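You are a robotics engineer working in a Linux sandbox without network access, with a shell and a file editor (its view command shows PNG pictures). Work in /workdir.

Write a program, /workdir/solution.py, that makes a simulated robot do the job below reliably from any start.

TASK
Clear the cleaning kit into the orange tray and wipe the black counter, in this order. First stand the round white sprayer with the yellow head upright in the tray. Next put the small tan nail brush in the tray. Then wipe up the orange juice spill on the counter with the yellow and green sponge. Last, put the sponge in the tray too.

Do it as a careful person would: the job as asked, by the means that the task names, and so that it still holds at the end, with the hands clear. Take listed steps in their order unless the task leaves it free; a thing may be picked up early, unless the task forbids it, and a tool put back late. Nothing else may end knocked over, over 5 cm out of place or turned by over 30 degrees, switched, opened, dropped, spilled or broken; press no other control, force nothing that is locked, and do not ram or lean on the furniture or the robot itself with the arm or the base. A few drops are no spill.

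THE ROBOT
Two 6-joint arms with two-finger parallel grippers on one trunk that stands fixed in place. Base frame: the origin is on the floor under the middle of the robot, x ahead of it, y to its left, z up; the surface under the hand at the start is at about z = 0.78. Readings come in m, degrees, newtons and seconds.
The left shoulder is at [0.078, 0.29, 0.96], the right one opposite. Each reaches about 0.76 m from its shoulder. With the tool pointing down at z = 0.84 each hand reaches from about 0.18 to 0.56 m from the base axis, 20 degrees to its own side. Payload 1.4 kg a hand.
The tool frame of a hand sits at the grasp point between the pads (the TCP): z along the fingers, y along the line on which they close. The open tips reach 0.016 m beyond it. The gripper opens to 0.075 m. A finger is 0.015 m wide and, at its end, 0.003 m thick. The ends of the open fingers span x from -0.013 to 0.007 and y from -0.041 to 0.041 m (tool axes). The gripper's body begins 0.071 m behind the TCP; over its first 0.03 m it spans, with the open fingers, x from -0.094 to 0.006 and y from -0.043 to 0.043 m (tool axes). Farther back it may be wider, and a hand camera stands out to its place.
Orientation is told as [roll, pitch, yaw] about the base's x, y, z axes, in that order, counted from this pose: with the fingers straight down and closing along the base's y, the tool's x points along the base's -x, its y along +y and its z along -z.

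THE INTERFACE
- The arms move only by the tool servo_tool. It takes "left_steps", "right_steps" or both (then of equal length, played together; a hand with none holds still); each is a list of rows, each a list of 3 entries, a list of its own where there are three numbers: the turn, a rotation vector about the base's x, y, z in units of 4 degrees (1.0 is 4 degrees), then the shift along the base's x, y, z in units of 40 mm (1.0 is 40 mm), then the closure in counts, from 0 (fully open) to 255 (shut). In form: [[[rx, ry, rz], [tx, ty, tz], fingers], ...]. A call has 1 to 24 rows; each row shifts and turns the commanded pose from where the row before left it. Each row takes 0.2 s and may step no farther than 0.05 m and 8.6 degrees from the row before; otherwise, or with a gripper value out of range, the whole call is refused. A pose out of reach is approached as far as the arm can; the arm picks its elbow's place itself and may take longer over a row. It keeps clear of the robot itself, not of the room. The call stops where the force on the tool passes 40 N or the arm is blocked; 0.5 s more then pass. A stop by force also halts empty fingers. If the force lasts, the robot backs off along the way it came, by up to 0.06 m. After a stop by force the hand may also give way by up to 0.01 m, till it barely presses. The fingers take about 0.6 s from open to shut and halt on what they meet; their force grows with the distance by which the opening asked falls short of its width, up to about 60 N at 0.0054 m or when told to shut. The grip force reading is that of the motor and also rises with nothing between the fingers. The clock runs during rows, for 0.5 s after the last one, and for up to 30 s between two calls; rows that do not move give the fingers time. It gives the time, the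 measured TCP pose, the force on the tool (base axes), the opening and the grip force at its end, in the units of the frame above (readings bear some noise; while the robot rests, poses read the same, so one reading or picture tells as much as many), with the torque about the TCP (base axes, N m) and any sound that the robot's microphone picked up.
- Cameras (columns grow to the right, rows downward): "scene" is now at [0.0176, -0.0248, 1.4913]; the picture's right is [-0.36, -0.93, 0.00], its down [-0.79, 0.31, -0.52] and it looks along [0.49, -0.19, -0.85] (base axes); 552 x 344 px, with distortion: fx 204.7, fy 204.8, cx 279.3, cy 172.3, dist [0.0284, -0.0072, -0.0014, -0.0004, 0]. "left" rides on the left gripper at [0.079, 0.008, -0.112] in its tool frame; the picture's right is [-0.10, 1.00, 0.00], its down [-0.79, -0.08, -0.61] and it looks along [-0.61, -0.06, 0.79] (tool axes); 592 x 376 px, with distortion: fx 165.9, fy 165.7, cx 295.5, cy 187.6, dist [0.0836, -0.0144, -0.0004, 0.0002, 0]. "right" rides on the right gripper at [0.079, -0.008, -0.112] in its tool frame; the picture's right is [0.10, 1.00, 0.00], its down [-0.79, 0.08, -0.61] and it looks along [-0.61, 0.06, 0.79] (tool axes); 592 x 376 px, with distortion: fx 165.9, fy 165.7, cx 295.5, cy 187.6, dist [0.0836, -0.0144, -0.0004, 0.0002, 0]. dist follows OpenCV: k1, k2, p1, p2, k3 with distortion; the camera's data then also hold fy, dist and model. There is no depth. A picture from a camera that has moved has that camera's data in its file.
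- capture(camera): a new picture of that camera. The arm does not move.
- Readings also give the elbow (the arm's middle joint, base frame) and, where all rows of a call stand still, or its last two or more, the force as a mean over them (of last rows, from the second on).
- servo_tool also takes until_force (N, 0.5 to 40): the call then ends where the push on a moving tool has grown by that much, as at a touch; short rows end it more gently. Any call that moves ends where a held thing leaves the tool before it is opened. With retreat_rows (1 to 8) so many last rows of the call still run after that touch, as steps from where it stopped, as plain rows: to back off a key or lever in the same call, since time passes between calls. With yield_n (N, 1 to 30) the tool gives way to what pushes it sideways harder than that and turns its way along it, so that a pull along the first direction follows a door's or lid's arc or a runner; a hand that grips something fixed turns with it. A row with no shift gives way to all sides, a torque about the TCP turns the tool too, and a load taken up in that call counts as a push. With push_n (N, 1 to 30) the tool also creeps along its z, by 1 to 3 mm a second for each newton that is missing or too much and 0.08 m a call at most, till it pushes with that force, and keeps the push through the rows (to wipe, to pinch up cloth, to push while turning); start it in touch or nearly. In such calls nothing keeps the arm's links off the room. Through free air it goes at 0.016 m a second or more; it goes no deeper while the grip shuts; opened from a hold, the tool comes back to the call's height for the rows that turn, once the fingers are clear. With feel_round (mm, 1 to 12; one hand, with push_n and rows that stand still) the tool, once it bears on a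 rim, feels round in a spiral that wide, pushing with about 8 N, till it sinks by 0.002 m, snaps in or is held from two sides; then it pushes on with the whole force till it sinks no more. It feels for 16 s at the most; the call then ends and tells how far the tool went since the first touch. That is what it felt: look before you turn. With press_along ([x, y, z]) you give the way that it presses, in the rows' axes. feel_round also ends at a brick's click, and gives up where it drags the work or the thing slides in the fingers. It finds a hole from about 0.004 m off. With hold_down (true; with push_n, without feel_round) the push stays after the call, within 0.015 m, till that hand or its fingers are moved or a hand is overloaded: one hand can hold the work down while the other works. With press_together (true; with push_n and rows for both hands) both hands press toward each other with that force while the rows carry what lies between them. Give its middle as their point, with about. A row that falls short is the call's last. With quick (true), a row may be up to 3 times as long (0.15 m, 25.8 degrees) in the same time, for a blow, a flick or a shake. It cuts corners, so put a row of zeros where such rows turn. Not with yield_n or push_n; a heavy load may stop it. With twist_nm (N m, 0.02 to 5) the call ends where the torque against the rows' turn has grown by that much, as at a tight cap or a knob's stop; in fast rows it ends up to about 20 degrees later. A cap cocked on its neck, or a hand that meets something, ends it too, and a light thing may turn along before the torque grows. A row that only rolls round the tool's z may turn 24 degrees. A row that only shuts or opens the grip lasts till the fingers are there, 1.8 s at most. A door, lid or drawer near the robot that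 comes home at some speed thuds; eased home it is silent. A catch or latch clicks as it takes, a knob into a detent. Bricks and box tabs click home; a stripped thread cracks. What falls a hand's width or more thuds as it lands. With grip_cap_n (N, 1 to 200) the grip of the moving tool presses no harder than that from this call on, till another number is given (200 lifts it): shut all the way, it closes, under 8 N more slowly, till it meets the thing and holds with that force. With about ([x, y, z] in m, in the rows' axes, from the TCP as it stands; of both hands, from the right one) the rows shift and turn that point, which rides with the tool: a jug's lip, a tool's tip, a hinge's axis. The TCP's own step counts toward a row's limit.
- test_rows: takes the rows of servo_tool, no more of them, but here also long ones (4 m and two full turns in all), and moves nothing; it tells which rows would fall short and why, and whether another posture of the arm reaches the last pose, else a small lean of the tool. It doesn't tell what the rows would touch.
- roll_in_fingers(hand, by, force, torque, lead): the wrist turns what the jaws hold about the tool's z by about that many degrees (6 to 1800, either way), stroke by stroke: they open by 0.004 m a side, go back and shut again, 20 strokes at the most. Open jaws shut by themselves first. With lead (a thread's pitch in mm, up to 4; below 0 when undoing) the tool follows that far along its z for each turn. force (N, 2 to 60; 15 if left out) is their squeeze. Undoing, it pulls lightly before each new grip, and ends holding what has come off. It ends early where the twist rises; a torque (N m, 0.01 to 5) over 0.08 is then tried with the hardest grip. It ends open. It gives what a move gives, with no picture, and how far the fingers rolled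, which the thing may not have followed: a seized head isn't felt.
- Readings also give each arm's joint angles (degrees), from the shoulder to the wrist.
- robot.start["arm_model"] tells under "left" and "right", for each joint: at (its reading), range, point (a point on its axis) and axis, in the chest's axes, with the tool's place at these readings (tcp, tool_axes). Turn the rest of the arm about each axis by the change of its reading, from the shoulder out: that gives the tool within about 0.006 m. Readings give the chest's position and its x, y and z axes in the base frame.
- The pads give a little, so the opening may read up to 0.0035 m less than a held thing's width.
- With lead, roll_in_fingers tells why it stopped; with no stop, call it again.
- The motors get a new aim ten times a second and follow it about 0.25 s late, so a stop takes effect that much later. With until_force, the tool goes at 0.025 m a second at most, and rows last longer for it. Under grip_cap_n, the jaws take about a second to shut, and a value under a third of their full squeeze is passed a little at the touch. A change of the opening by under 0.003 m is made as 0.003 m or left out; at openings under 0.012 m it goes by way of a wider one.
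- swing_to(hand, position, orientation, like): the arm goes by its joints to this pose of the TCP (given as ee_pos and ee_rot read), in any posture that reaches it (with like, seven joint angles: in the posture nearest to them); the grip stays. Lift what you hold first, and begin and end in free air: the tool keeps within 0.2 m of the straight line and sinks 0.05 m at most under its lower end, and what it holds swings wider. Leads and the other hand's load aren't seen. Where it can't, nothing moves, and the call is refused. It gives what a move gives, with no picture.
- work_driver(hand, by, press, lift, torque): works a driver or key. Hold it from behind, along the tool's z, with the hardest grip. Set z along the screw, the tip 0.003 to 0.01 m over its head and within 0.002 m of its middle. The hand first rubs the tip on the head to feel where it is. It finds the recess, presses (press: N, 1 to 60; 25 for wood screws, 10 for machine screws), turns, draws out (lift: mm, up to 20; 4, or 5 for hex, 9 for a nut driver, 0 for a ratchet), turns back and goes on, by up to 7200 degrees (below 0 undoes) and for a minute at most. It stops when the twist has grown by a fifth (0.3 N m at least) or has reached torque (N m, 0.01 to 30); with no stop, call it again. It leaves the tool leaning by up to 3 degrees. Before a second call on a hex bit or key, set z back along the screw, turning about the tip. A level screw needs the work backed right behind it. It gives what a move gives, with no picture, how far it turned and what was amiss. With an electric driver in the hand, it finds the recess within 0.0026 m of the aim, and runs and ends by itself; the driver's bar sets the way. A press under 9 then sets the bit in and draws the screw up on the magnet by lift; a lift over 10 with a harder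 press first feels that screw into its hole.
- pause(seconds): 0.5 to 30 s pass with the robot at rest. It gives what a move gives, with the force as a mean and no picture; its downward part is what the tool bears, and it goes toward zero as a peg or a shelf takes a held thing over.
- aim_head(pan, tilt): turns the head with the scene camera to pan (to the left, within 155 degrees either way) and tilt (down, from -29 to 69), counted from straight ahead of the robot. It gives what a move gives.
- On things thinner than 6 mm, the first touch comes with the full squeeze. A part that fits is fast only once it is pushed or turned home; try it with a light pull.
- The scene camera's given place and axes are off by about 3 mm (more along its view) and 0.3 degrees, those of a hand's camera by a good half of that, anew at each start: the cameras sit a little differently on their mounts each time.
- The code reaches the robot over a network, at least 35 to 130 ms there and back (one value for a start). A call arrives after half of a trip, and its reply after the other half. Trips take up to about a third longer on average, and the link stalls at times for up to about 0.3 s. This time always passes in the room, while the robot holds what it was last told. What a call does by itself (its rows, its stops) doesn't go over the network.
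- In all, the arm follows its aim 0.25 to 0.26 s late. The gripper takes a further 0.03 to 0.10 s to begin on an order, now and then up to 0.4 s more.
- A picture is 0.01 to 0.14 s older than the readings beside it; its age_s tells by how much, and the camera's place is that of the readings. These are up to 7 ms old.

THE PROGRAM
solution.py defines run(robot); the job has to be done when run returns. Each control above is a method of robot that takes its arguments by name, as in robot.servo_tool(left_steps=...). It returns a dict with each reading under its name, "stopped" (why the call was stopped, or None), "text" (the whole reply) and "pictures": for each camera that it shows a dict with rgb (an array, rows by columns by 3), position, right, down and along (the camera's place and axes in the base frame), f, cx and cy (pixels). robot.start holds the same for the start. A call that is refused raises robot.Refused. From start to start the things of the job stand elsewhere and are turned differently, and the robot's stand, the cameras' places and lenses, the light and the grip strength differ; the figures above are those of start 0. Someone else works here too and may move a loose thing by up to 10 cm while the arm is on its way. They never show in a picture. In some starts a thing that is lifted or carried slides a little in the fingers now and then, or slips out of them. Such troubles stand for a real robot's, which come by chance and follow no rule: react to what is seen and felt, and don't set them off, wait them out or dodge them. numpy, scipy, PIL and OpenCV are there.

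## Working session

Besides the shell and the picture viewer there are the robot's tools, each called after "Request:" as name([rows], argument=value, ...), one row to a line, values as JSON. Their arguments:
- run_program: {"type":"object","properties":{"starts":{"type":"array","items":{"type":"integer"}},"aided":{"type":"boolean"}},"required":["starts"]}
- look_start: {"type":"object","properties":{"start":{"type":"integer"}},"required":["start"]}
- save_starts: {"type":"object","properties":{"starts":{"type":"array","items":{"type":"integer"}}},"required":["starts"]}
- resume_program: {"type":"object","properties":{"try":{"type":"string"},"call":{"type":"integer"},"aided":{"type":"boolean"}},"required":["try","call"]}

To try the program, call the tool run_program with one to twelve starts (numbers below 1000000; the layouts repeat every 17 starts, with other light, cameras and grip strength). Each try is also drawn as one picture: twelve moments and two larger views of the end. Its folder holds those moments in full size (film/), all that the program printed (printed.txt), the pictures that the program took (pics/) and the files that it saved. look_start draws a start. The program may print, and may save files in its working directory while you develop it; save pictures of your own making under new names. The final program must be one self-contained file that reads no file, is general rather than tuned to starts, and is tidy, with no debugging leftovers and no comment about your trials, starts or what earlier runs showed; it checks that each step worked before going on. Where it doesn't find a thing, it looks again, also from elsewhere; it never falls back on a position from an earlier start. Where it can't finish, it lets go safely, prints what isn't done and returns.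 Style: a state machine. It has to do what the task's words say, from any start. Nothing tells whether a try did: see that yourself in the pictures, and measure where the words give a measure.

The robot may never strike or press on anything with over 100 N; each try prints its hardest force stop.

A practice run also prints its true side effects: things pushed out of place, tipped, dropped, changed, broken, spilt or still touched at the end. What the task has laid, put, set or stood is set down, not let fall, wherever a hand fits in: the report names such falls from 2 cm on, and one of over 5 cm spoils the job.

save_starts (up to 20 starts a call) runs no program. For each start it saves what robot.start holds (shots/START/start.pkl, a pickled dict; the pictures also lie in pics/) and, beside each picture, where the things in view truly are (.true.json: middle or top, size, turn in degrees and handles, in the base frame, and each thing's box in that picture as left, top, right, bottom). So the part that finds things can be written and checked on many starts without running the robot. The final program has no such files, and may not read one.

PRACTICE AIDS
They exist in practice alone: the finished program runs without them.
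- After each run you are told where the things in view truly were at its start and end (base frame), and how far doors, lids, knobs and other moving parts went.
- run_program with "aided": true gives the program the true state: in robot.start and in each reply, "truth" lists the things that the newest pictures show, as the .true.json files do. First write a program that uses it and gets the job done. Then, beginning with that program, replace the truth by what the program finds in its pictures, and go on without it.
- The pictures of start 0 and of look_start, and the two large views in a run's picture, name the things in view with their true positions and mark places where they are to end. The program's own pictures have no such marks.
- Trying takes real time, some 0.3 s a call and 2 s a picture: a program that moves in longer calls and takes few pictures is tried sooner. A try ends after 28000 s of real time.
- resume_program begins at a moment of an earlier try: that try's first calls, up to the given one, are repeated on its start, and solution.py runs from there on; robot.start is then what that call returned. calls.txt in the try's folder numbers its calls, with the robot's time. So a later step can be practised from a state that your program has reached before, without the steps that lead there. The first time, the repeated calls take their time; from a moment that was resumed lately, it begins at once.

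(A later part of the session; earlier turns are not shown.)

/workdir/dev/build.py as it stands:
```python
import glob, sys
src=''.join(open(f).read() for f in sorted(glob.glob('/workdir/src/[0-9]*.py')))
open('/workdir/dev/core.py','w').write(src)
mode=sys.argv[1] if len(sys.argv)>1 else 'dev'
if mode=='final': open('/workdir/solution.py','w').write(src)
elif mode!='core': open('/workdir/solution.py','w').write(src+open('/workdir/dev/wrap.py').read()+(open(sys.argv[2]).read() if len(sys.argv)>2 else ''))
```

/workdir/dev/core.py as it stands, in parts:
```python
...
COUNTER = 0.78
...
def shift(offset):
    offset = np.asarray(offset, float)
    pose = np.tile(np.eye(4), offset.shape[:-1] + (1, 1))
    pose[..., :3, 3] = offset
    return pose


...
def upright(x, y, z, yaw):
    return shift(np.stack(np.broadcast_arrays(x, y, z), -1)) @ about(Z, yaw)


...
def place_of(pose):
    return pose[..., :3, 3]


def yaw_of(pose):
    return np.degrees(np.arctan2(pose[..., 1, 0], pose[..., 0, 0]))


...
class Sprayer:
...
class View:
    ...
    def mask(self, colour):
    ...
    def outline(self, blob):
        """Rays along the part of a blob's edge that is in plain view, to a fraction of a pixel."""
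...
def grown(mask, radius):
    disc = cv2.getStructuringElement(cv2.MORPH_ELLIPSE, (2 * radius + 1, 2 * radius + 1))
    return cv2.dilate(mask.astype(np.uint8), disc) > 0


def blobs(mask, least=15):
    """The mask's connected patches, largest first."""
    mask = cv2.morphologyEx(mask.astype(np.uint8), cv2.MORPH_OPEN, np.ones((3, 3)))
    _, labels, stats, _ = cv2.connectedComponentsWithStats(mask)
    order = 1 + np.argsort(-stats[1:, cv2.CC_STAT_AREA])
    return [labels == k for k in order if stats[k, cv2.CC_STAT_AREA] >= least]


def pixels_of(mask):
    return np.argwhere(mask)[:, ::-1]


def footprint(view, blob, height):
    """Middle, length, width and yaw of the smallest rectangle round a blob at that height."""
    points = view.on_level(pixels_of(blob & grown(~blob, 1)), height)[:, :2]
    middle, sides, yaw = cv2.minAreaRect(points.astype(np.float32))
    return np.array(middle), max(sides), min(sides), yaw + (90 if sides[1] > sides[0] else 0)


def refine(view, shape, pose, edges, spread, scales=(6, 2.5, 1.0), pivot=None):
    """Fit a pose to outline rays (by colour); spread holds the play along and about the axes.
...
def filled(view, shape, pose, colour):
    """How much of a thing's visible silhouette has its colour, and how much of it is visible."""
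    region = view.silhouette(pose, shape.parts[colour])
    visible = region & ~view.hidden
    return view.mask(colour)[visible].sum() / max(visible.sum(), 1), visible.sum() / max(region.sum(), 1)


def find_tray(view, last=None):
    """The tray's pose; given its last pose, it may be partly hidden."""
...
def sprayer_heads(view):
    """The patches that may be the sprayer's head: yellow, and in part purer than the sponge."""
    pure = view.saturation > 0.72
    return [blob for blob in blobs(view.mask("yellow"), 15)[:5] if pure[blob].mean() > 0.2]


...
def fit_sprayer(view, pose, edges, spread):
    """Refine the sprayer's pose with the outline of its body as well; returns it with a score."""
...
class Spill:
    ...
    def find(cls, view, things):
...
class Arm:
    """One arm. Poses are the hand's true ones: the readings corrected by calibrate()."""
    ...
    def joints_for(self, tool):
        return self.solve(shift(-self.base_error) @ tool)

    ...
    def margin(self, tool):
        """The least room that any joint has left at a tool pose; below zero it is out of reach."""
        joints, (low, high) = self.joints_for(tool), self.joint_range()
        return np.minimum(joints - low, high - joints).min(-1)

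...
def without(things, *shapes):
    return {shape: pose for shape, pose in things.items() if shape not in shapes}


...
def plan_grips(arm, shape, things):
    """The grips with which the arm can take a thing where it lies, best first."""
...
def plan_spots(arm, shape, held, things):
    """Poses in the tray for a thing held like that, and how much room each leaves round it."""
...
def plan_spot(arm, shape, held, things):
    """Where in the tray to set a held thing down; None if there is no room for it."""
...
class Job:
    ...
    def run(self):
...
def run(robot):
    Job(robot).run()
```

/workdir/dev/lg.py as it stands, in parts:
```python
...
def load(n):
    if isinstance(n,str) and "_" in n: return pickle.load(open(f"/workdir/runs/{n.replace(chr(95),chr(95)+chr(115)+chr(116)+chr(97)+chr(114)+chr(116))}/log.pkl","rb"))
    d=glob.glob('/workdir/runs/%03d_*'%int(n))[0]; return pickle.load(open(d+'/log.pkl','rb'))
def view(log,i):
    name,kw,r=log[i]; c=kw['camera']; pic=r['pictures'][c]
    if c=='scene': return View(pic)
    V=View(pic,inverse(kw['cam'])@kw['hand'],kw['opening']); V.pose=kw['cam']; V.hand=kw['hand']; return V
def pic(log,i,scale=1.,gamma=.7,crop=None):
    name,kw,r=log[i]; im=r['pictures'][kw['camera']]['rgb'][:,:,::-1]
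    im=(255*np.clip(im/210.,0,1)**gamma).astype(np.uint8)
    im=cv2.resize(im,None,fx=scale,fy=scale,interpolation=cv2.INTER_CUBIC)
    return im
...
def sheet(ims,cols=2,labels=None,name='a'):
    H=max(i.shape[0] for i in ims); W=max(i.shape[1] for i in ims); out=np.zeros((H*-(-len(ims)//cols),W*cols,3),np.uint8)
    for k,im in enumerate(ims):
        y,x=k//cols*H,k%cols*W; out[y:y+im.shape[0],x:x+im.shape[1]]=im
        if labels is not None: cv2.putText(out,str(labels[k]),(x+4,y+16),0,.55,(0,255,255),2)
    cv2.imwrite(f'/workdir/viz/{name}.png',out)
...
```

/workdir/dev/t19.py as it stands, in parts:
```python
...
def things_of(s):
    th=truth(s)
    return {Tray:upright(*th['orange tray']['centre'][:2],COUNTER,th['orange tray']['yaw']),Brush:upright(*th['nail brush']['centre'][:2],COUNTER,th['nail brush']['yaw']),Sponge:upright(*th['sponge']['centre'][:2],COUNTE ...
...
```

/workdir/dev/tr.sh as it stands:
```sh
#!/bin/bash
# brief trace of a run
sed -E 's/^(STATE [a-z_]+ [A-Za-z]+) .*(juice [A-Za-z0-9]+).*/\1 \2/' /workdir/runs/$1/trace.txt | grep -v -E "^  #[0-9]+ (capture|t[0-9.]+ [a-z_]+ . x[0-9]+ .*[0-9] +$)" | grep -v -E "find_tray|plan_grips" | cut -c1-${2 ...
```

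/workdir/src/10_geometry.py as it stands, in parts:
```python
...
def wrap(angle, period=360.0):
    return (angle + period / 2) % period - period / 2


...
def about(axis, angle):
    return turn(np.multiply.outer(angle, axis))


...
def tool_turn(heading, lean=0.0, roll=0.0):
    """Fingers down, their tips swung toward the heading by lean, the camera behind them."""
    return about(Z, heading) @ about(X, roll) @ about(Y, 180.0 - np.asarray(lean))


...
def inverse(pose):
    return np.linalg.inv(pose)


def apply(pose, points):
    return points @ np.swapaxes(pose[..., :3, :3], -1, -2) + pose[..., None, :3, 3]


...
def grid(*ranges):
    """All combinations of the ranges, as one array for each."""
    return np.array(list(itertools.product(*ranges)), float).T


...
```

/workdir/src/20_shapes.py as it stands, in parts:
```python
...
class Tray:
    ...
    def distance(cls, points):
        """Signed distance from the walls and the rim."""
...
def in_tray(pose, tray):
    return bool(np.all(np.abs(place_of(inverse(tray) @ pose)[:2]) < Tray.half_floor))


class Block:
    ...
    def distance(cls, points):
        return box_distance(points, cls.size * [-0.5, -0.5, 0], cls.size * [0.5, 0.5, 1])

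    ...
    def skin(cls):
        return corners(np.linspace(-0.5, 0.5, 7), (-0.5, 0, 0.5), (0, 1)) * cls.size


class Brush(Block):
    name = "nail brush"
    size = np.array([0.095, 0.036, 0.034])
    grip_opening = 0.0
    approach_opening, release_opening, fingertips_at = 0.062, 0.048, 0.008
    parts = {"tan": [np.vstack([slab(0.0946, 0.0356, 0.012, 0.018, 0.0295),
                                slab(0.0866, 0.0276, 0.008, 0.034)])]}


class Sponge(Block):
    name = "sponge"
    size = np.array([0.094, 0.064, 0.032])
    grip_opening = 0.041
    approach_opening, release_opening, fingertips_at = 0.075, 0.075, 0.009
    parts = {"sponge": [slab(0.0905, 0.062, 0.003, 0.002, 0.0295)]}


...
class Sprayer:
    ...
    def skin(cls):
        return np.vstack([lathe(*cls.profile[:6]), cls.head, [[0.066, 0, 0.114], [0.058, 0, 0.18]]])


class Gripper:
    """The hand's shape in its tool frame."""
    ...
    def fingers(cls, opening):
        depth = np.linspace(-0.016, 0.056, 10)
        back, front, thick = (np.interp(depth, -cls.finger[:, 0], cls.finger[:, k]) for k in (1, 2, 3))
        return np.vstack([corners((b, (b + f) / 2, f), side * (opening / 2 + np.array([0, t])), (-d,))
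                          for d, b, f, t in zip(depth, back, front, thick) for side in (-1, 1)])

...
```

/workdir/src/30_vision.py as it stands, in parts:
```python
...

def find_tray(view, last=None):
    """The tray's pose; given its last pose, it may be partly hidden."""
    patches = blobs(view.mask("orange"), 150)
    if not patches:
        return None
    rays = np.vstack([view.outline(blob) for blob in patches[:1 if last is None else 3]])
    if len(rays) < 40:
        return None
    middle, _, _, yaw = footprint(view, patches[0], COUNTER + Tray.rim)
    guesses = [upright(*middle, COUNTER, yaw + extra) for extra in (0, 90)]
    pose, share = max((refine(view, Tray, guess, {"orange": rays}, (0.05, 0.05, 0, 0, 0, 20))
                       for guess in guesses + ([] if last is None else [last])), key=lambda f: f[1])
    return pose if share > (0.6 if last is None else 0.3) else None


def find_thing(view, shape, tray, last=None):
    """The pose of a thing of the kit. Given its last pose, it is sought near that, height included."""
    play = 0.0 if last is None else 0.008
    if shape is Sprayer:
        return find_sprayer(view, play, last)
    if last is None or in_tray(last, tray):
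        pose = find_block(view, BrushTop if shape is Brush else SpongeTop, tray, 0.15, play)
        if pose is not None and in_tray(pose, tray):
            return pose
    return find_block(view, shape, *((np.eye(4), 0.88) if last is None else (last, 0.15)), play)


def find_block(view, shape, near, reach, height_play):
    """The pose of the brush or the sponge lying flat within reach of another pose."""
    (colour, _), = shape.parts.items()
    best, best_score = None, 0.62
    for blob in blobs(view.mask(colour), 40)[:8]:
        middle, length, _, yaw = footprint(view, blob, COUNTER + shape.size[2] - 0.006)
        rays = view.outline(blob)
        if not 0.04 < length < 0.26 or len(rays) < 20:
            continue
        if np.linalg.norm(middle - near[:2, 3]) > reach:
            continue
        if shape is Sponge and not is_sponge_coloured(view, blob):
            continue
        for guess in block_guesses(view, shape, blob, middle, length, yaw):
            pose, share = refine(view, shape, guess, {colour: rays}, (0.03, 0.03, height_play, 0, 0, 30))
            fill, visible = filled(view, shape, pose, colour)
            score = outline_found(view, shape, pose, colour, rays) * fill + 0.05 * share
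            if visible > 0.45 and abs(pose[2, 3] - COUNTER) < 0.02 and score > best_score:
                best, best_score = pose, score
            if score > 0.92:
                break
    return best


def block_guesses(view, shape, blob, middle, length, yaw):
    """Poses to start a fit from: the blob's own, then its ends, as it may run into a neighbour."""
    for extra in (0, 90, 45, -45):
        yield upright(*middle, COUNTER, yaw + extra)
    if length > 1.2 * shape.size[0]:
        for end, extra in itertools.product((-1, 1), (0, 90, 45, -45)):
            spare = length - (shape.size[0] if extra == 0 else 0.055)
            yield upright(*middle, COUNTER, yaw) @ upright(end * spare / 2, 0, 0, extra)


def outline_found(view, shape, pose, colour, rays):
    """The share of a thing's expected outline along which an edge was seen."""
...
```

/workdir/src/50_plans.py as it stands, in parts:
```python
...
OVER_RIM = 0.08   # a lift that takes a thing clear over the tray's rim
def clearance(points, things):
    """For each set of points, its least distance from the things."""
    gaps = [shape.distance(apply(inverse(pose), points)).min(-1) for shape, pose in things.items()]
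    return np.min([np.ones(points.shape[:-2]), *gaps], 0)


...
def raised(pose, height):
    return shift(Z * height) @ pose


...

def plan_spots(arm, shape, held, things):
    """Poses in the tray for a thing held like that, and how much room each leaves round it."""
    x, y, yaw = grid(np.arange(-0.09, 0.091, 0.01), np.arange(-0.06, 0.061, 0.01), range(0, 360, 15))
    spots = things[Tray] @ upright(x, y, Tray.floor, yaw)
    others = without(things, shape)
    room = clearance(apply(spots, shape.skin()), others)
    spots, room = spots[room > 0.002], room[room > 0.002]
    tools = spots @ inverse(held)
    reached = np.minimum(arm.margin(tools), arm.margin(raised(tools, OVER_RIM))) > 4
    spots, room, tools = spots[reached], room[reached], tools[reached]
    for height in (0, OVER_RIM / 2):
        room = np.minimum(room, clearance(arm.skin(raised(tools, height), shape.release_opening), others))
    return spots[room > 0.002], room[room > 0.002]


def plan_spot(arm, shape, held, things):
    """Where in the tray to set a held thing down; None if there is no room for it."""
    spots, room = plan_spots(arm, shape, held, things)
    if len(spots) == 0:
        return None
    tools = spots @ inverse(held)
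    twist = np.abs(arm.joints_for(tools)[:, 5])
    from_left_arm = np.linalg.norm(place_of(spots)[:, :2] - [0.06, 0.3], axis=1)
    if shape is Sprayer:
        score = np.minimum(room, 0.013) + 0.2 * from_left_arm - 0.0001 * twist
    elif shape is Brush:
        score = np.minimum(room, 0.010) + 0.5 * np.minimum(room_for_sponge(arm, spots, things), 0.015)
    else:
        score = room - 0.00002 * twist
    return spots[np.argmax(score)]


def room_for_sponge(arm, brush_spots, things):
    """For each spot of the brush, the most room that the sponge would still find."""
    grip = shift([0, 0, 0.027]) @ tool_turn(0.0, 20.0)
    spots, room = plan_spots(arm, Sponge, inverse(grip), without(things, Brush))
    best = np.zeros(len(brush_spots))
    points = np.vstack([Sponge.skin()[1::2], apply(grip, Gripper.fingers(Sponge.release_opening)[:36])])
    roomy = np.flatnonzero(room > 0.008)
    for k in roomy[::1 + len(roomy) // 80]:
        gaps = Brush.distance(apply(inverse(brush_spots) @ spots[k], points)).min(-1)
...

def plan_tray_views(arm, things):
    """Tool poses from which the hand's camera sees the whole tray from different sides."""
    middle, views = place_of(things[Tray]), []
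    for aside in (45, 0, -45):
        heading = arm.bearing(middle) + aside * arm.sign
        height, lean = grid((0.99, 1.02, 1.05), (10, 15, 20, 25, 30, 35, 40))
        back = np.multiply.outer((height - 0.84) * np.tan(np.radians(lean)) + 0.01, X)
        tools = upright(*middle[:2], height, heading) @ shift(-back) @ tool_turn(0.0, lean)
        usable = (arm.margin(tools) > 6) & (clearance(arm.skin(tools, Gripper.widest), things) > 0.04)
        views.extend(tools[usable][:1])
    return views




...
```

```bash
cd /workdir; dev/tr.sh 013_start5 120 | grep -v find_held | head -60; python3 - <<'E'
import sys; sys.path.insert(0,'/workdir/dev')
from lg import *
log=load('013_5')
ims=[];lab=[]
for i,(n,k,r) in enumerate(log):
    if n=='capture' and any(s[0]=='recover' for s in k.get('states',[])):
        V=view(log,i); im=pic(log,i); m=V.mask('tan' if k['camera']!='scene' else 'yellow'); im[m&grown(~m,1)]=(255,0,255); ims.append(im); lab.append(i)
print(lab)
sheet([ims[k] for k in(0,3,6,8)],2,[lab[k] for k in(0,3,6,8)])
E
```

```text
STATE survey None juice None
STATE calibrate Sprayer juice None
    calibrate (np.True_, array([ 0.7635, -0.1787,  0.0722, -0.2115, -0.9367, -0.463 ]), array([ 0.0114, -0.0091, -0.0019
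STATE reach Sprayer juice None
    look_closely (0.419 -0.320 0.778 y90 t0)
STATE grasp Sprayer juice None
  #15 t25.3 servo r x4  [0.4134, -0.3815, 0.9982] [-4.1, -28.3, 86.0] [0.8, -0.3, 0.0] 0.0599 0.0  ['right hand out of r
  #16 t26.1 servo r x2  [0.4116, -0.3775, 0.9927] [-3.0, -28.6, 86.6] [-0.6, 0.4, 0.8] 0.0599 0.0  ['right hand out of r
    look_closely (0.417 -0.319 0.778 y90 t0)
    look_closely (0.417 -0.320 0.778 y90 t0)
STATE stow Sprayer juice None
    plan_spot (0.441 -0.137 0.784 y23 t0)
STATE survey Sprayer juice None
STATE calibrate Brush juice None
    calibrate (np.True_, array([ 0.1379,  0.0786,  0.0459, -0.9395,  1.605 , -1.2648]), array([-0.    , -0.0076, -0.003 
STATE reach Brush juice None
    look_closely (0.412 0.149 0.786 y-45 t0)
    look_closely (0.387 0.134 0.783 y31 t0)
SETBACK the nail brush is not where it was
STATE recover Brush juice None
STATE survey Brush juice None
STATE reach Brush juice None
SETBACK the nail brush is not where it was
STATE recover Brush juice None
STATE survey Brush juice None
STATE reach Brush juice None
    look_closely (0.389 0.129 0.780 y31 t0)
SETBACK the nail brush is not where it was
STATE recover Brush juice None
STATE survey Brush juice None
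STATE reach Brush juice None
    look_closely (0.388 0.124 0.779 y31 t0)
SETBACK the nail brush is not where it was
STATE recover Brush juice None
STATE survey Brush juice None
STATE reach Brush juice None
SETBACK the nail brush is not where it was
STATE recover Brush juice None
STATE survey Brush juice None
STATE reach Brush juice None
    look_closely (0.388 0.124 0.780 y31 t0)
SETBACK the nail brush is not where it was
STATE recover Brush juice None
STATE survey Brush juice None
STATE reach Brush juice None
    look_closely (0.388 0.127 0.778 y32 t0)
    look_closely (0.388 0.125 0.781 y31 t0)
STATE grasp Brush juice None
    look_closely (0.387 0.124 0.778 y31 t0)
STATE stow Brush juice None
    plan_spot (0.385 -0.029 0.784 y67 t0)
STATE survey Brush juice None
STATE reach Sponge juice 414
    look_closely (0.617 0.198 0.782 y136 t0)
STATE grasp Sponge juice 414
    look_closely (0.617 0.198 0.781 y136 t0)
STATE wipe Sponge juice 414
    plan_strokes [['(0.397 0.232 0.780 y-135 t0)', '(0.517 0.111 0.780 y-135 t0)'], ['(0.485 0.249 0.780 y150 t0)', '(0.
STATE inspect Sponge juice 414
STATE stow Sponge juice 0
[53, 60, 70, 79, 86, 95, 177, 187, 197]
```

View /workdir/viz/a.png

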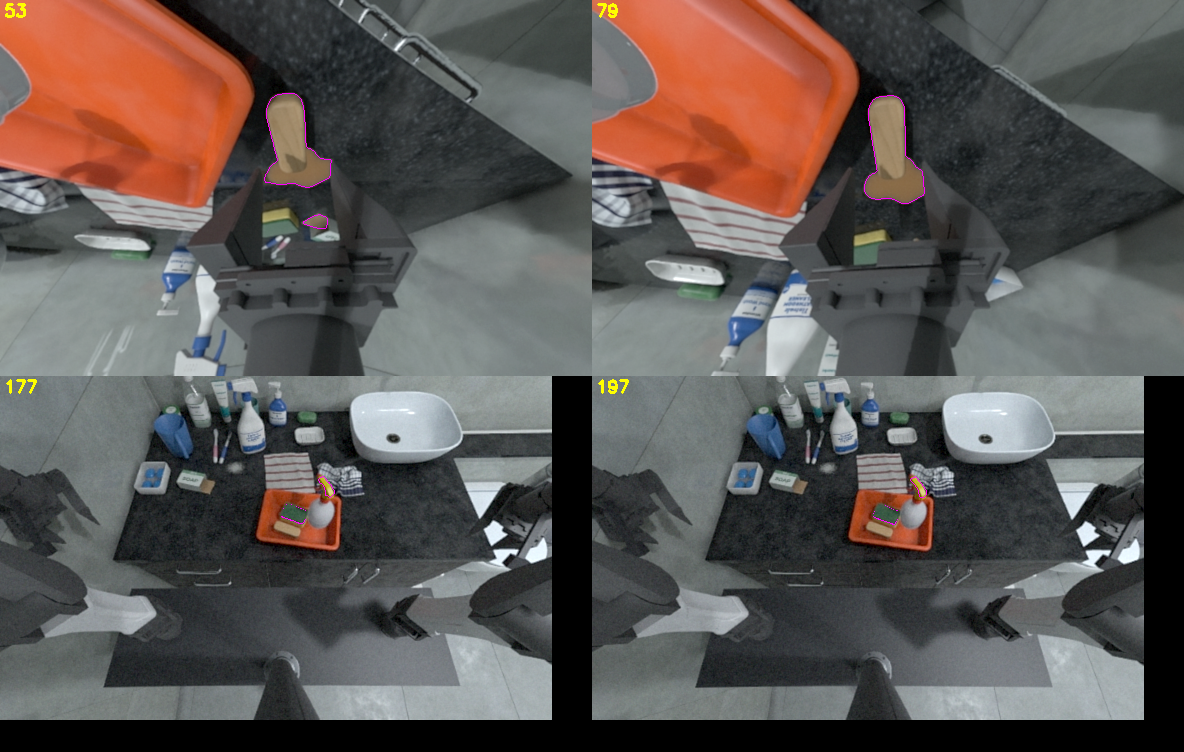

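```bash
cd /workdir; python3 dev/build.py core; grep -A12 "STATE survey Sponge" runs/013_start5/trace.txt | tail -40 | grep -E "find_tray" | head -5; python3 - <<'E'
import sys; sys.path.insert(0,'/workdir/dev')
from lg import *
import core
log=load('013_5')
ims=[]
sc=[i for i,(n,k,r) in enumerate(log) if n=='capture' and k['camera']=='scene' and i>160]
i=sc[1]; V=view(log,i); print(sc,find_tray(V))
for b in blobs(V.mask('yellow'),15)[:5]: print(b.sum(),(V.saturation[b]>.72).mean(),pixels_of(b).mean(0))
for b in sprayer_heads(V):
    middle,_,_,yaw=footprint(V,b,COUNTER+.176); e={'yellow':V.outline(b)}
    for d in(0,180,90,-90):
        p,_=refine(V,Sprayer,upright(*middle,COUNTER,yaw+d)@shift([-.008,0,0]),e,(.03,.03,0,0,0,40),(4,1.5)); p,s=fit_sprayer(V,p,e,(.02,.02,0,0,0,20)); print(place_of(p),yaw_of(p),s,[filled(V,Sprayer,p,c)[0] for c in Sprayer.parts])
im=pic(log,i,4); m=cv2.resize(V.mask('yellow').astype(np.uint8),None,fx=4,fy=4,interpolation=0)>0; im[m&grown(~m,1)]=(255,0,255); ims.append(im[480:900,1000:1450])
for i in(53,79,86):
    V=view(log,i); b=blobs(V.mask('tan'))[0]
    for a in(V.saturation*500-130,V.value*2-60): ims.append(cv2.resize(cv2.applyColorMap((np.clip(a,0,255)*b).astype(np.uint8),cv2.COLORMAP_JET),None,fx=3,fy=3)[220:640,660:1110])
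sheet(ims,4)
E
```

```text
    find_tray None
    find_tray None
    find_tray None
    find_tray None
[169, 171, 173, 175, 177, 179, 181, 183, 185, 187, 189, 191, 193, 195, 197, 199, 201, 203, 205, 207] None
213 0.6572769953051644 [398.9577 189.0141]
[ 0.4451 -0.1478  0.78  ] 18.507753010987066 0.7589916057657993 [np.float64(0.7347670250896058), np.float64(0.7785714285714286)]
[ 0.4452 -0.1477  0.78  ] -174.89408068822578 0.6188581676222241 [np.float64(0.6043478260869565), np.float64(0.7794994040524433)]
[ 0.4447 -0.1473  0.78  ] 28.241122991597813 0.6969856954795072 [np.float64(0.702054794520548), np.float64(0.7889022919179735)]
[ 0.4453 -0.1477  0.78  ] -140.50809181693296 0.5421933025630669 [np.float64(0.4752475247524752), np.float64(0.7876960193003619)]
```

View /workdir/viz/a.png

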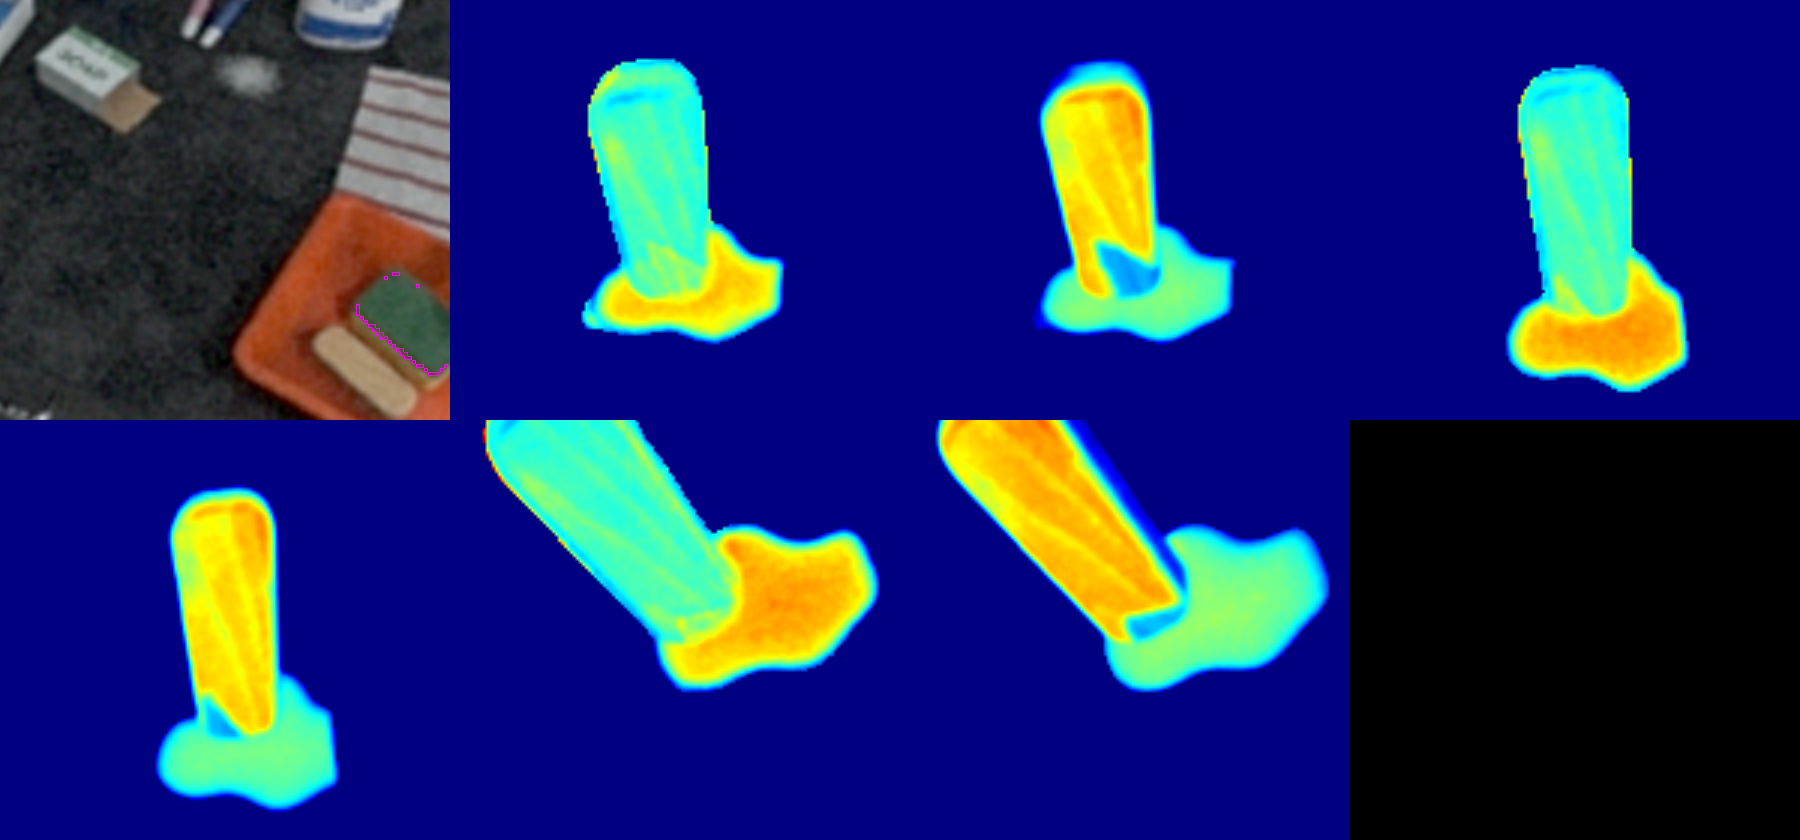

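```bash
cd /workdir; python3 - <<'E'
def sub(f,a,b,n=1):
    s=open(f).read(); assert s.count(a)>=1,(f,a); open(f,'w').write(s.replace(a,b,n))
s=open('src/30_vision.py').read()
a=s.index('def find_tray('); b=s.index('def find_thing(')
s=s[:a]+'''def find_tray(view, last=None):
    """The tray's pose; given its last pose, most of it may be hidden."""
    patches = blobs(view.mask("orange"), 100)[:3]
    rays = np.vstack([np.zeros((0, 3))] + [view.outline(blob) for blob in patches])
    if len(rays) < 40:
        return None
    middle, _, _, yaw = footprint(view, patches[0], COUNTER + Tray.rim)
    guesses = ([] if last is None else [last]) + [upright(*middle, COUNTER, yaw + extra) for extra in (0, 90)]
    best, best_share = None, 0.55 if last is None else 0.25
    for guess in guesses:
        pose, _ = refine(view, Tray, guess, {"orange": rays}, (0.05, 0.05, 0, 0, 0, 20))
        share = outline_found(view, Tray, pose, "orange", rays)
        if share > best_share:
            best, best_share = pose, share + 0.03
    return best


'''+s[b:]
s=s.replace('''    for blob in blobs(view.mask(colour), 40)[:8]:
        middle, length, _, yaw = footprint(view, blob, COUNTER + shape.size[2] - 0.006)
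''','''    patches = blobs(view.mask(colour), 40)[:6]
    if colour == "tan":
        patches += [part for blob in patches[:3] for part in blobs(paler_part(view, blob), 40)[:1]]
    for blob in patches:
        middle, length, _, yaw = footprint(view, blob, COUNTER + shape.size[2] - 0.006)
''').replace('''def block_guesses(''','''def paler_part(view, blob):
    """Where the brush and the juice run into each other, the brush is the paler of the two."""
    core = blob & ~grown(~blob, 2)
    if not core.any():
        return core
    level, _ = cv2.threshold((255 * view.saturation[core]).astype(np.uint8), 0, 1, cv2.THRESH_OTSU)
    pale = (blob & (255 * view.saturation <= level)).astype(np.uint8)
    return cv2.morphologyEx(pale, cv2.MORPH_OPEN, np.ones((5, 5))) > 0


def block_guesses(''')
open('src/30_vision.py','w').write(s)
E
python3 dev/build.py core; cat > dev/t25.py <<'E'
"""replay the surveys and close looks of logged runs with the present vision"""
import sys; sys.path.insert(0,'/workdir/dev')
from lg import *
sh=lambda p: 'None' if p is None else '(%.3f %.3f %.3f %.0f)'%(*place_of(p),yaw_of(p))
for n in sys.argv[2:]:
    log=load(n); st=None; T={}
    for i,(a,k,r) in enumerate(log):
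        if a=='capture' and st:
            if k['camera']=='scene' and st[0]=='survey' and 's' in sys.argv[1]:
                V=view(log,i); t=find_tray(V); print(n,i,sh(t),*([] if t is None else [sh(find_thing(V,q,t)) for q in(Sprayer,Brush,Sponge)]))
            elif 'cam' in k and st[0] in('reach','grasp') and not k['load'] and 'h' in sys.argv[1]:
                T=st[1]['things']; q=st[1]['shape']; print(n,i,st[0],q,sh(T[q]),sh(find_thing(view(log,i),globals()[q],T['Tray'],T[q])))
        st=(k.get('states') or [st])[-1]
E
python3 dev/t25.py h 013_5 | grep Brush; python3 dev/t25.py s 013_5 | awk 'NR%3==0'
```

```text
013_5 49 reach Brush (0.333 0.156 0.780 38) (0.402 0.129 0.773 26)
013_5 51 reach Brush (0.333 0.156 0.780 38) (0.387 0.134 0.783 31)
013_5 53 reach Brush (0.333 0.156 0.780 38) (0.388 0.124 0.777 31)
013_5 60 reach Brush (0.432 0.140 0.780 3) (0.388 0.127 0.781 31)
013_5 68 reach Brush (0.419 0.168 0.780 76) (0.389 0.129 0.780 31)
013_5 70 reach Brush (0.419 0.168 0.780 76) (0.388 0.124 0.776 31)
013_5 77 reach Brush (0.419 0.168 0.780 72) (0.387 0.126 0.777 31)
013_5 79 reach Brush (0.419 0.168 0.780 72) (0.388 0.125 0.776 31)
013_5 86 reach Brush (0.433 0.140 0.780 2) (0.387 0.127 0.782 31)
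013_5 93 reach Brush (0.419 0.168 0.780 74) (0.387 0.125 0.777 31)
013_5 95 reach Brush (0.419 0.168 0.780 74) (0.388 0.125 0.776 31)
013_5 103 reach Brush (0.419 0.168 0.780 73) (0.388 0.127 0.778 32)
013_5 105 reach Brush (0.419 0.168 0.780 73) (0.388 0.124 0.776 31)
013_5 108 grasp Brush (0.388 0.125 0.780 31) (0.388 0.124 0.776 31)
013_5 57 (0.419 -0.074 0.780 82) (0.445 -0.142 0.780 22) (0.390 0.125 0.780 30) (0.624 0.192 0.780 136)
013_5 83 (0.419 -0.074 0.780 82) (0.445 -0.142 0.780 22) (0.390 0.125 0.780 30) (0.624 0.192 0.780 136)
013_5 124 (0.419 -0.074 0.780 82) (0.445 -0.142 0.780 22) (0.390 -0.029 0.780 68) (0.624 0.191 0.780 136)
013_5 173 (0.420 -0.072 0.780 81) (0.443 -0.147 0.780 23) (0.390 -0.028 0.780 67) (0.454 -0.054 0.780 66)
013_5 179 (0.422 -0.073 0.780 81) (0.444 -0.148 0.780 23) (0.391 -0.028 0.780 67) (0.456 -0.055 0.780 67)
013_5 185 (0.421 -0.073 0.780 81) (0.443 -0.148 0.780 22) (0.390 -0.029 0.780 67) (0.455 -0.055 0.780 66)
013_5 191 (0.423 -0.073 0.780 81) (0.445 -0.148 0.780 19) (0.393 -0.028 0.780 67) (0.458 -0.055 0.780 66)
013_5 197 (0.422 -0.072 0.780 81) (0.444 -0.147 0.780 22) (0.392 -0.028 0.780 67) (0.457 -0.054 0.780 67)
013_5 203 (0.420 -0.072 0.780 81) (0.443 -0.147 0.780 25) (0.390 -0.028 0.780 66) (0.454 -0.054 0.780 67)
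```

```bash
cd /workdir; cat > dev/t26.py <<'E'
import sys; sys.path.insert(0,'/workdir/dev')
from lg import *
from t19 import things_of
np.set_printoptions(precision=0,suppress=True)
for s in range(17):
    class R: start=pickle.load(open(f'/workdir/shots/{s}/start.pkl','rb'))
    L,Rr=Arm(R,'left'),Arm(R,'right'); T=things_of(s)
    g=plan_grips(Rr,Sprayer,T)[0]; g=about(Z,-wrap(yaw_of(g),180))@g; T[Sprayer]=plan_spot(Rr,Sprayer,inverse(g),T)
    rel=lambda p:(np.round(1000*place_of(p-T[Tray])[:2]),round(float(yaw_of(p))))
    out=[rel(T[Sprayer])]
    for lean in(10,20,30):
        grip=shift([0,0,.027])@tool_turn(0.,lean); sp,room=plan_spots(L,Sponge,inverse(grip),without(T,Brush))
        out.append((lean,len(sp),(room>.008).sum(),round(room.max()*1000) if len(sp) else 0, sorted(set(np.round(yaw_of(sp[room>.008])).astype(int).tolist()))[:1]+sorted(set(np.round(yaw_of(sp[room>.008])).astype(int).tolist()))[-1:]))
    print(s,*out)
E
python3 dev/t26.py | sed 's/np.int64//g;s/array//g'
```

```text
0 (([ 62., -26.]), 19) (10, 58, (18), 13, [-161, 64]) (20, 139, (46), 16, [-116, 19]) (30, 162, (60), 16, [-116, 34])
1 (([ 19., -64.]), 35) (10, 82, (20), 12, [-10, 80]) (20, 119, (25), 14, [-115, 65]) (30, 153, (53), 16, [-130, 20])
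2 (([ 30., -60.]), 30) (10, 50, (15), 13, [0, 75]) (20, 135, (41), 16, [-105, 30]) (30, 163, (65), 16, [-120, 30])
3 (([ 30., -60.]), 45) (10, 67, (10), 12, [-150, 60]) (20, 122, (25), 14, [-150, 30]) (30, 165, (53), 16, [-120, 30])
4 (([ 29., -61.]), 29) (10, 82, (23), 13, [-1, 74]) (20, 155, (44), 16, [-106, 74]) (30, 168, (65), 16, [-121, 29])
5 (([ 21., -64.]), 22) (10, 77, (23), 13, [-8, 67]) (20, 142, (41), 16, [-113, 22]) (30, 167, (65), 16, [-128, 22])
6 (([ 37., -56.]), 37) (10, 82, (21), 13, [-143, 82]) (20, 151, (41), 16, [-98, 37]) (30, 180, (65), 16, [-113, 37])
7 (([ 30., -60.]), 30) (10, 75, (18), 13, [-150, 60]) (20, 156, (43), 16, [-150, 30]) (30, 182, (65), 16, [-120, 30])
8 (([ 36., -57.]), 36) (10, 77, (18), 13, [-144, 66]) (20, 157, (43), 16, [-144, 36]) (30, 186, (69), 16, [-144, 36])
9 (([ 31., -59.]), 46) (10, 77, (17), 12, [-149, 76]) (20, 120, (25), 14, [-104, 76]) (30, 165, (53), 16, [-119, 31])
10 (([ 30., -60.]), 30) (10, 49, (15), 13, [0, 75]) (20, 134, (41), 16, [-105, 30]) (30, 163, (65), 16, [-120, 30])
11 (([ 30., -60.]), 30) (10, 83, (22), 13, [-150, 75]) (20, 150, (41), 16, [-105, 30]) (30, 176, (65), 16, [-120, 30])
12 (([ 30., -60.]), 30) (10, 83, (22), 13, [-150, 75]) (20, 150, (41), 16, [-105, 30]) (30, 176, (65), 16, [-120, 30])
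13 (([ 10., -60.]), 30) (10, 63, (12), 12, [-15, 75]) (20, 105, (23), 12, [-105, 15]) (30, 121, (44), 16, [-105, 15])
14 (([ 25., -62.]), 25) (10, 79, (20), 13, [-155, 70]) (20, 154, (43), 16, [-155, 25]) (30, 180, (66), 16, [-125, 25])
15 (([ 30., -60.]), 30) (10, 83, (22), 13, [-150, 75]) (20, 150, (41), 16, [-105, 30]) (30, 176, (65), 16, [-120, 30])
16 (([ 30., -60.]), 30) (10, 49, (15), 13, [0, 75]) (20, 134, (41), 16, [-105, 30]) (30, 163, (65), 16, [-120, 30])
```

```bash
cd /workdir; python3 - <<'E'
s=open('src/50_plans.py').read()
a=s.index('def plan_spots('); b=s.index('def plan_tray_views(')
s=s[:a]+'''def plan_spots(arm, shape, held, things):
    """Poses in the tray for a thing held like that, and how much room each leaves round it."""
    x, y, yaw = grid(np.arange(-0.09, 0.091, 0.005), np.arange(-0.06, 0.061, 0.005), range(0, 360, 15))
    spots = things[Tray] @ upright(x, y, Tray.floor, yaw)
    others = without(things, shape)
    room = clearance(apply(spots, shape.skin()), others)
    spots, room = spots[room > -shape.give], room[room > -shape.give]
    tools = spots @ inverse(held)
    reached = np.minimum(arm.margin(tools), arm.margin(raised(tools, OVER_RIM))) > 3
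    spots, room, tools = spots[reached], room[reached], tools[reached]
    hand = np.min([clearance(arm.skin(raised(tools, height), shape.width), others)
                   for height in (0, OVER_RIM / 2)], 0)
    # The fingers open slowly and may brush against what stands beside them.
    opened = clearance(apply(tools, Gripper.fingers(shape.release_opening)), others) + 0.005
    hand = np.minimum(hand, opened)
    return spots[hand > 0.001], np.minimum(room, hand)[hand > 0.001]


def plan_spot(arm, shape, held, things):
    """Where in the tray to set a held thing down; None if there is no room for it."""
    spots, room = plan_spots(arm, shape, held, things)
    if len(spots) == 0:
        return None
    score = -0.00002 * np.abs(arm.joints_for(spots @ inverse(held))[:, 5])
    if shape is Sprayer:
        from_left_arm = np.linalg.norm(place_of(spots)[:, :2] - [0.06, 0.3], axis=1)
        score = 5 * score + np.minimum(room, 0.010) + 0.2 * from_left_arm
    elif shape is Brush and Sponge in things and not in_tray(things[Sponge], things[Tray]):
        left = room_for_sponge(arm, spots, things)
        score += np.minimum(room + 0.003, left) + 0.1 * (room + left)
    else:
        score += room
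    return spots[np.argmax(score)]


def room_for_sponge(arm, brush_spots, things):
    """For each spot of the brush, the most room that the sponge would still find."""
    grip = shift([0, 0, 0.025]) @ tool_turn(0.0, 20.0)
    spots, room = plan_spots(arm, Sponge, inverse(grip), without(things, Brush))
    points = np.vstack([Sponge.skin()[1::2], apply(grip, Gripper.fingers(Sponge.size[1])[:36:3])])
    best, to_brush = np.full(len(brush_spots), -0.02), inverse(brush_spots)
    for k in np.argsort(-room)[:400:2]:
        gaps = Brush.distance(apply(to_brush @ spots[k], points)).min(-1)
        best = np.maximum(best, np.minimum(gaps, room[k]))
    return best


'''+s[b:]
open('src/50_plans.py','w').write(s)
def sub(f,a,b,n=1):
    s=open(f).read(); assert s.count(a)>=1,(f,a); open(f,'w').write(s.replace(a,b,n))
sub('src/20_shapes.py','''    grip_opening = 0.0
    approach_opening, release_opening, fingertips_at = 0.062''','''    width, grip_opening, give = 0.036, 0.0, 0.0
    approach_opening, release_opening, fingertips_at = 0.062''')
sub('src/20_shapes.py','''    grip_opening = 0.041
''','''    width, grip_opening, give = 0.041, 0.041, 0.006
''')
sub('src/20_shapes.py','''    grip_opening = 0.0
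    approach_opening, release_opening = 0.06''','''    width, grip_opening, give = 0.016, 0.0, 0.0
    approach_opening, release_opening = 0.06''')
E
python3 dev/build.py core; cat > dev/t27.py <<'E'
import sys; sys.path.insert(0,'/workdir/dev')
from lg import *
from t19 import things_of
rng=np.random.default_rng(0)
for s in range(17):
    class R: start=pickle.load(open(f'/workdir/shots/{s}/start.pkl','rb'))
    L,Rr=Arm(R,'left'),Arm(R,'right'); T=things_of(s); t=time.process_time()
    L.joint_error=np.array([0,0,0,rng.uniform(-6,4),rng.uniform(-2,2),0]); 
    rel=lambda p:'(%3.0f %3.0f %4.0f)'%(*1000*place_of(p-T[Tray])[:2],yaw_of(p))
    g=plan_grips(Rr,Sprayer,T)[0]; g=about(Z,-wrap(yaw_of(g),180))@g; T[Sprayer]=plan_spot(Rr,Sprayer,inverse(g),T); out=[rel(T[Sprayer])]
    for lb,ls in((20,20),(10,15),(30,30)):
        U=dict(T)
        for sh,lean in((Brush,lb),(Sponge,ls)):
            grip=shift([0,0,.025])@tool_turn(0.,lean); p=plan_spot(L,sh,inverse(grip),U)
            if p is None: out.append('NONE'); break
            sp,room=plan_spots(L,sh,inverse(grip),U); k=np.argmin(np.abs(sp-p).sum((1,2))); U[sh]=p
            out.append((rel(p) if lb==20 else '')+'r%2.0f'%(1000*room[k])+('/s%2.0f'%(1000*clearance(L.skin(p@grip,sh.release_opening),{Sprayer:U[Sprayer]}))))
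        out.append('|')
    print('%2d'%s,*out,'%.0fs'%(time.process_time()-t))
E
python3 dev/t27.py
```

```text
Still running in the background as job /tmp/bash_jobs.1000/b73de6c097b8 (pid 3450).
```

```bash
cat /tmp/bash_jobs.1000/b73de6c097b8/stdout; kill -- -$(cat /tmp/bash_jobs.1000/b73de6c097b8/pid); cd /workdir; python3 - <<'E'
import sys; sys.path.insert(0,'/workdir/dev')
from lg import *
from t19 import things_of
import cProfile,pstats
class R: start=pickle.load(open(f'/workdir/shots/2/start.pkl','rb'))
L,Rr=Arm(R,'left'),Arm(R,'right'); T=things_of(2)
g=plan_grips(Rr,Sprayer,T)[0]
def f():
    T[Sprayer]=plan_spot(Rr,Sprayer,inverse(g),T); grip=shift([0,0,.025])@tool_turn(0.,20.); print(len(plan_spots(L,Brush,inverse(grip),T)[0])); T[Brush]=plan_spot(L,Brush,inverse(grip),T)
cProfile.run('f()','/tmp/p'); pstats.Stats('/tmp/p').sort_stats('cumtime').print_stats(12)
E
```

```text
2105
Thu Dec 24 15:14:54 2026    /tmp/p

         16169 function calls in 9.473 seconds

   Ordered by: cumulative time
   List reduced from 150 to 12 due to restriction <12>

   ncalls  tottime  percall  cumtime  percall filename:lineno(function)
        1    0.000    0.000    9.473    9.473 {built-in method builtins.exec}
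        1    0.000    0.000    9.473    9.473 <string>:1(<module>)
        1    0.000    0.000    9.473    9.473 <stdin>:8(f)
        4    0.021    0.005    7.893    1.973 /workdir/dev/core.py:953(plan_spots)
        2    0.000    0.000    7.793    3.897 /workdir/dev/core.py:971(plan_spot)
      284    1.936    0.007    7.581    0.027 /workdir/dev/core.py:140(box_distance)
       16    0.013    0.001    7.361    0.460 /workdir/dev/core.py:869(clearance)
      866    5.572    0.006    5.572    0.006 {method 'reduce' of 'numpy.ufunc' objects}
        1    0.029    0.029    3.843    3.843 /workdir/dev/core.py:988(room_for_sponge)
      284    0.002    0.000    3.762    0.013 {method 'max' of 'numpy.ndarray' objects}
       12    0.098    0.008    2.837    0.236 /workdir/dev/core.py:242(distance)
```

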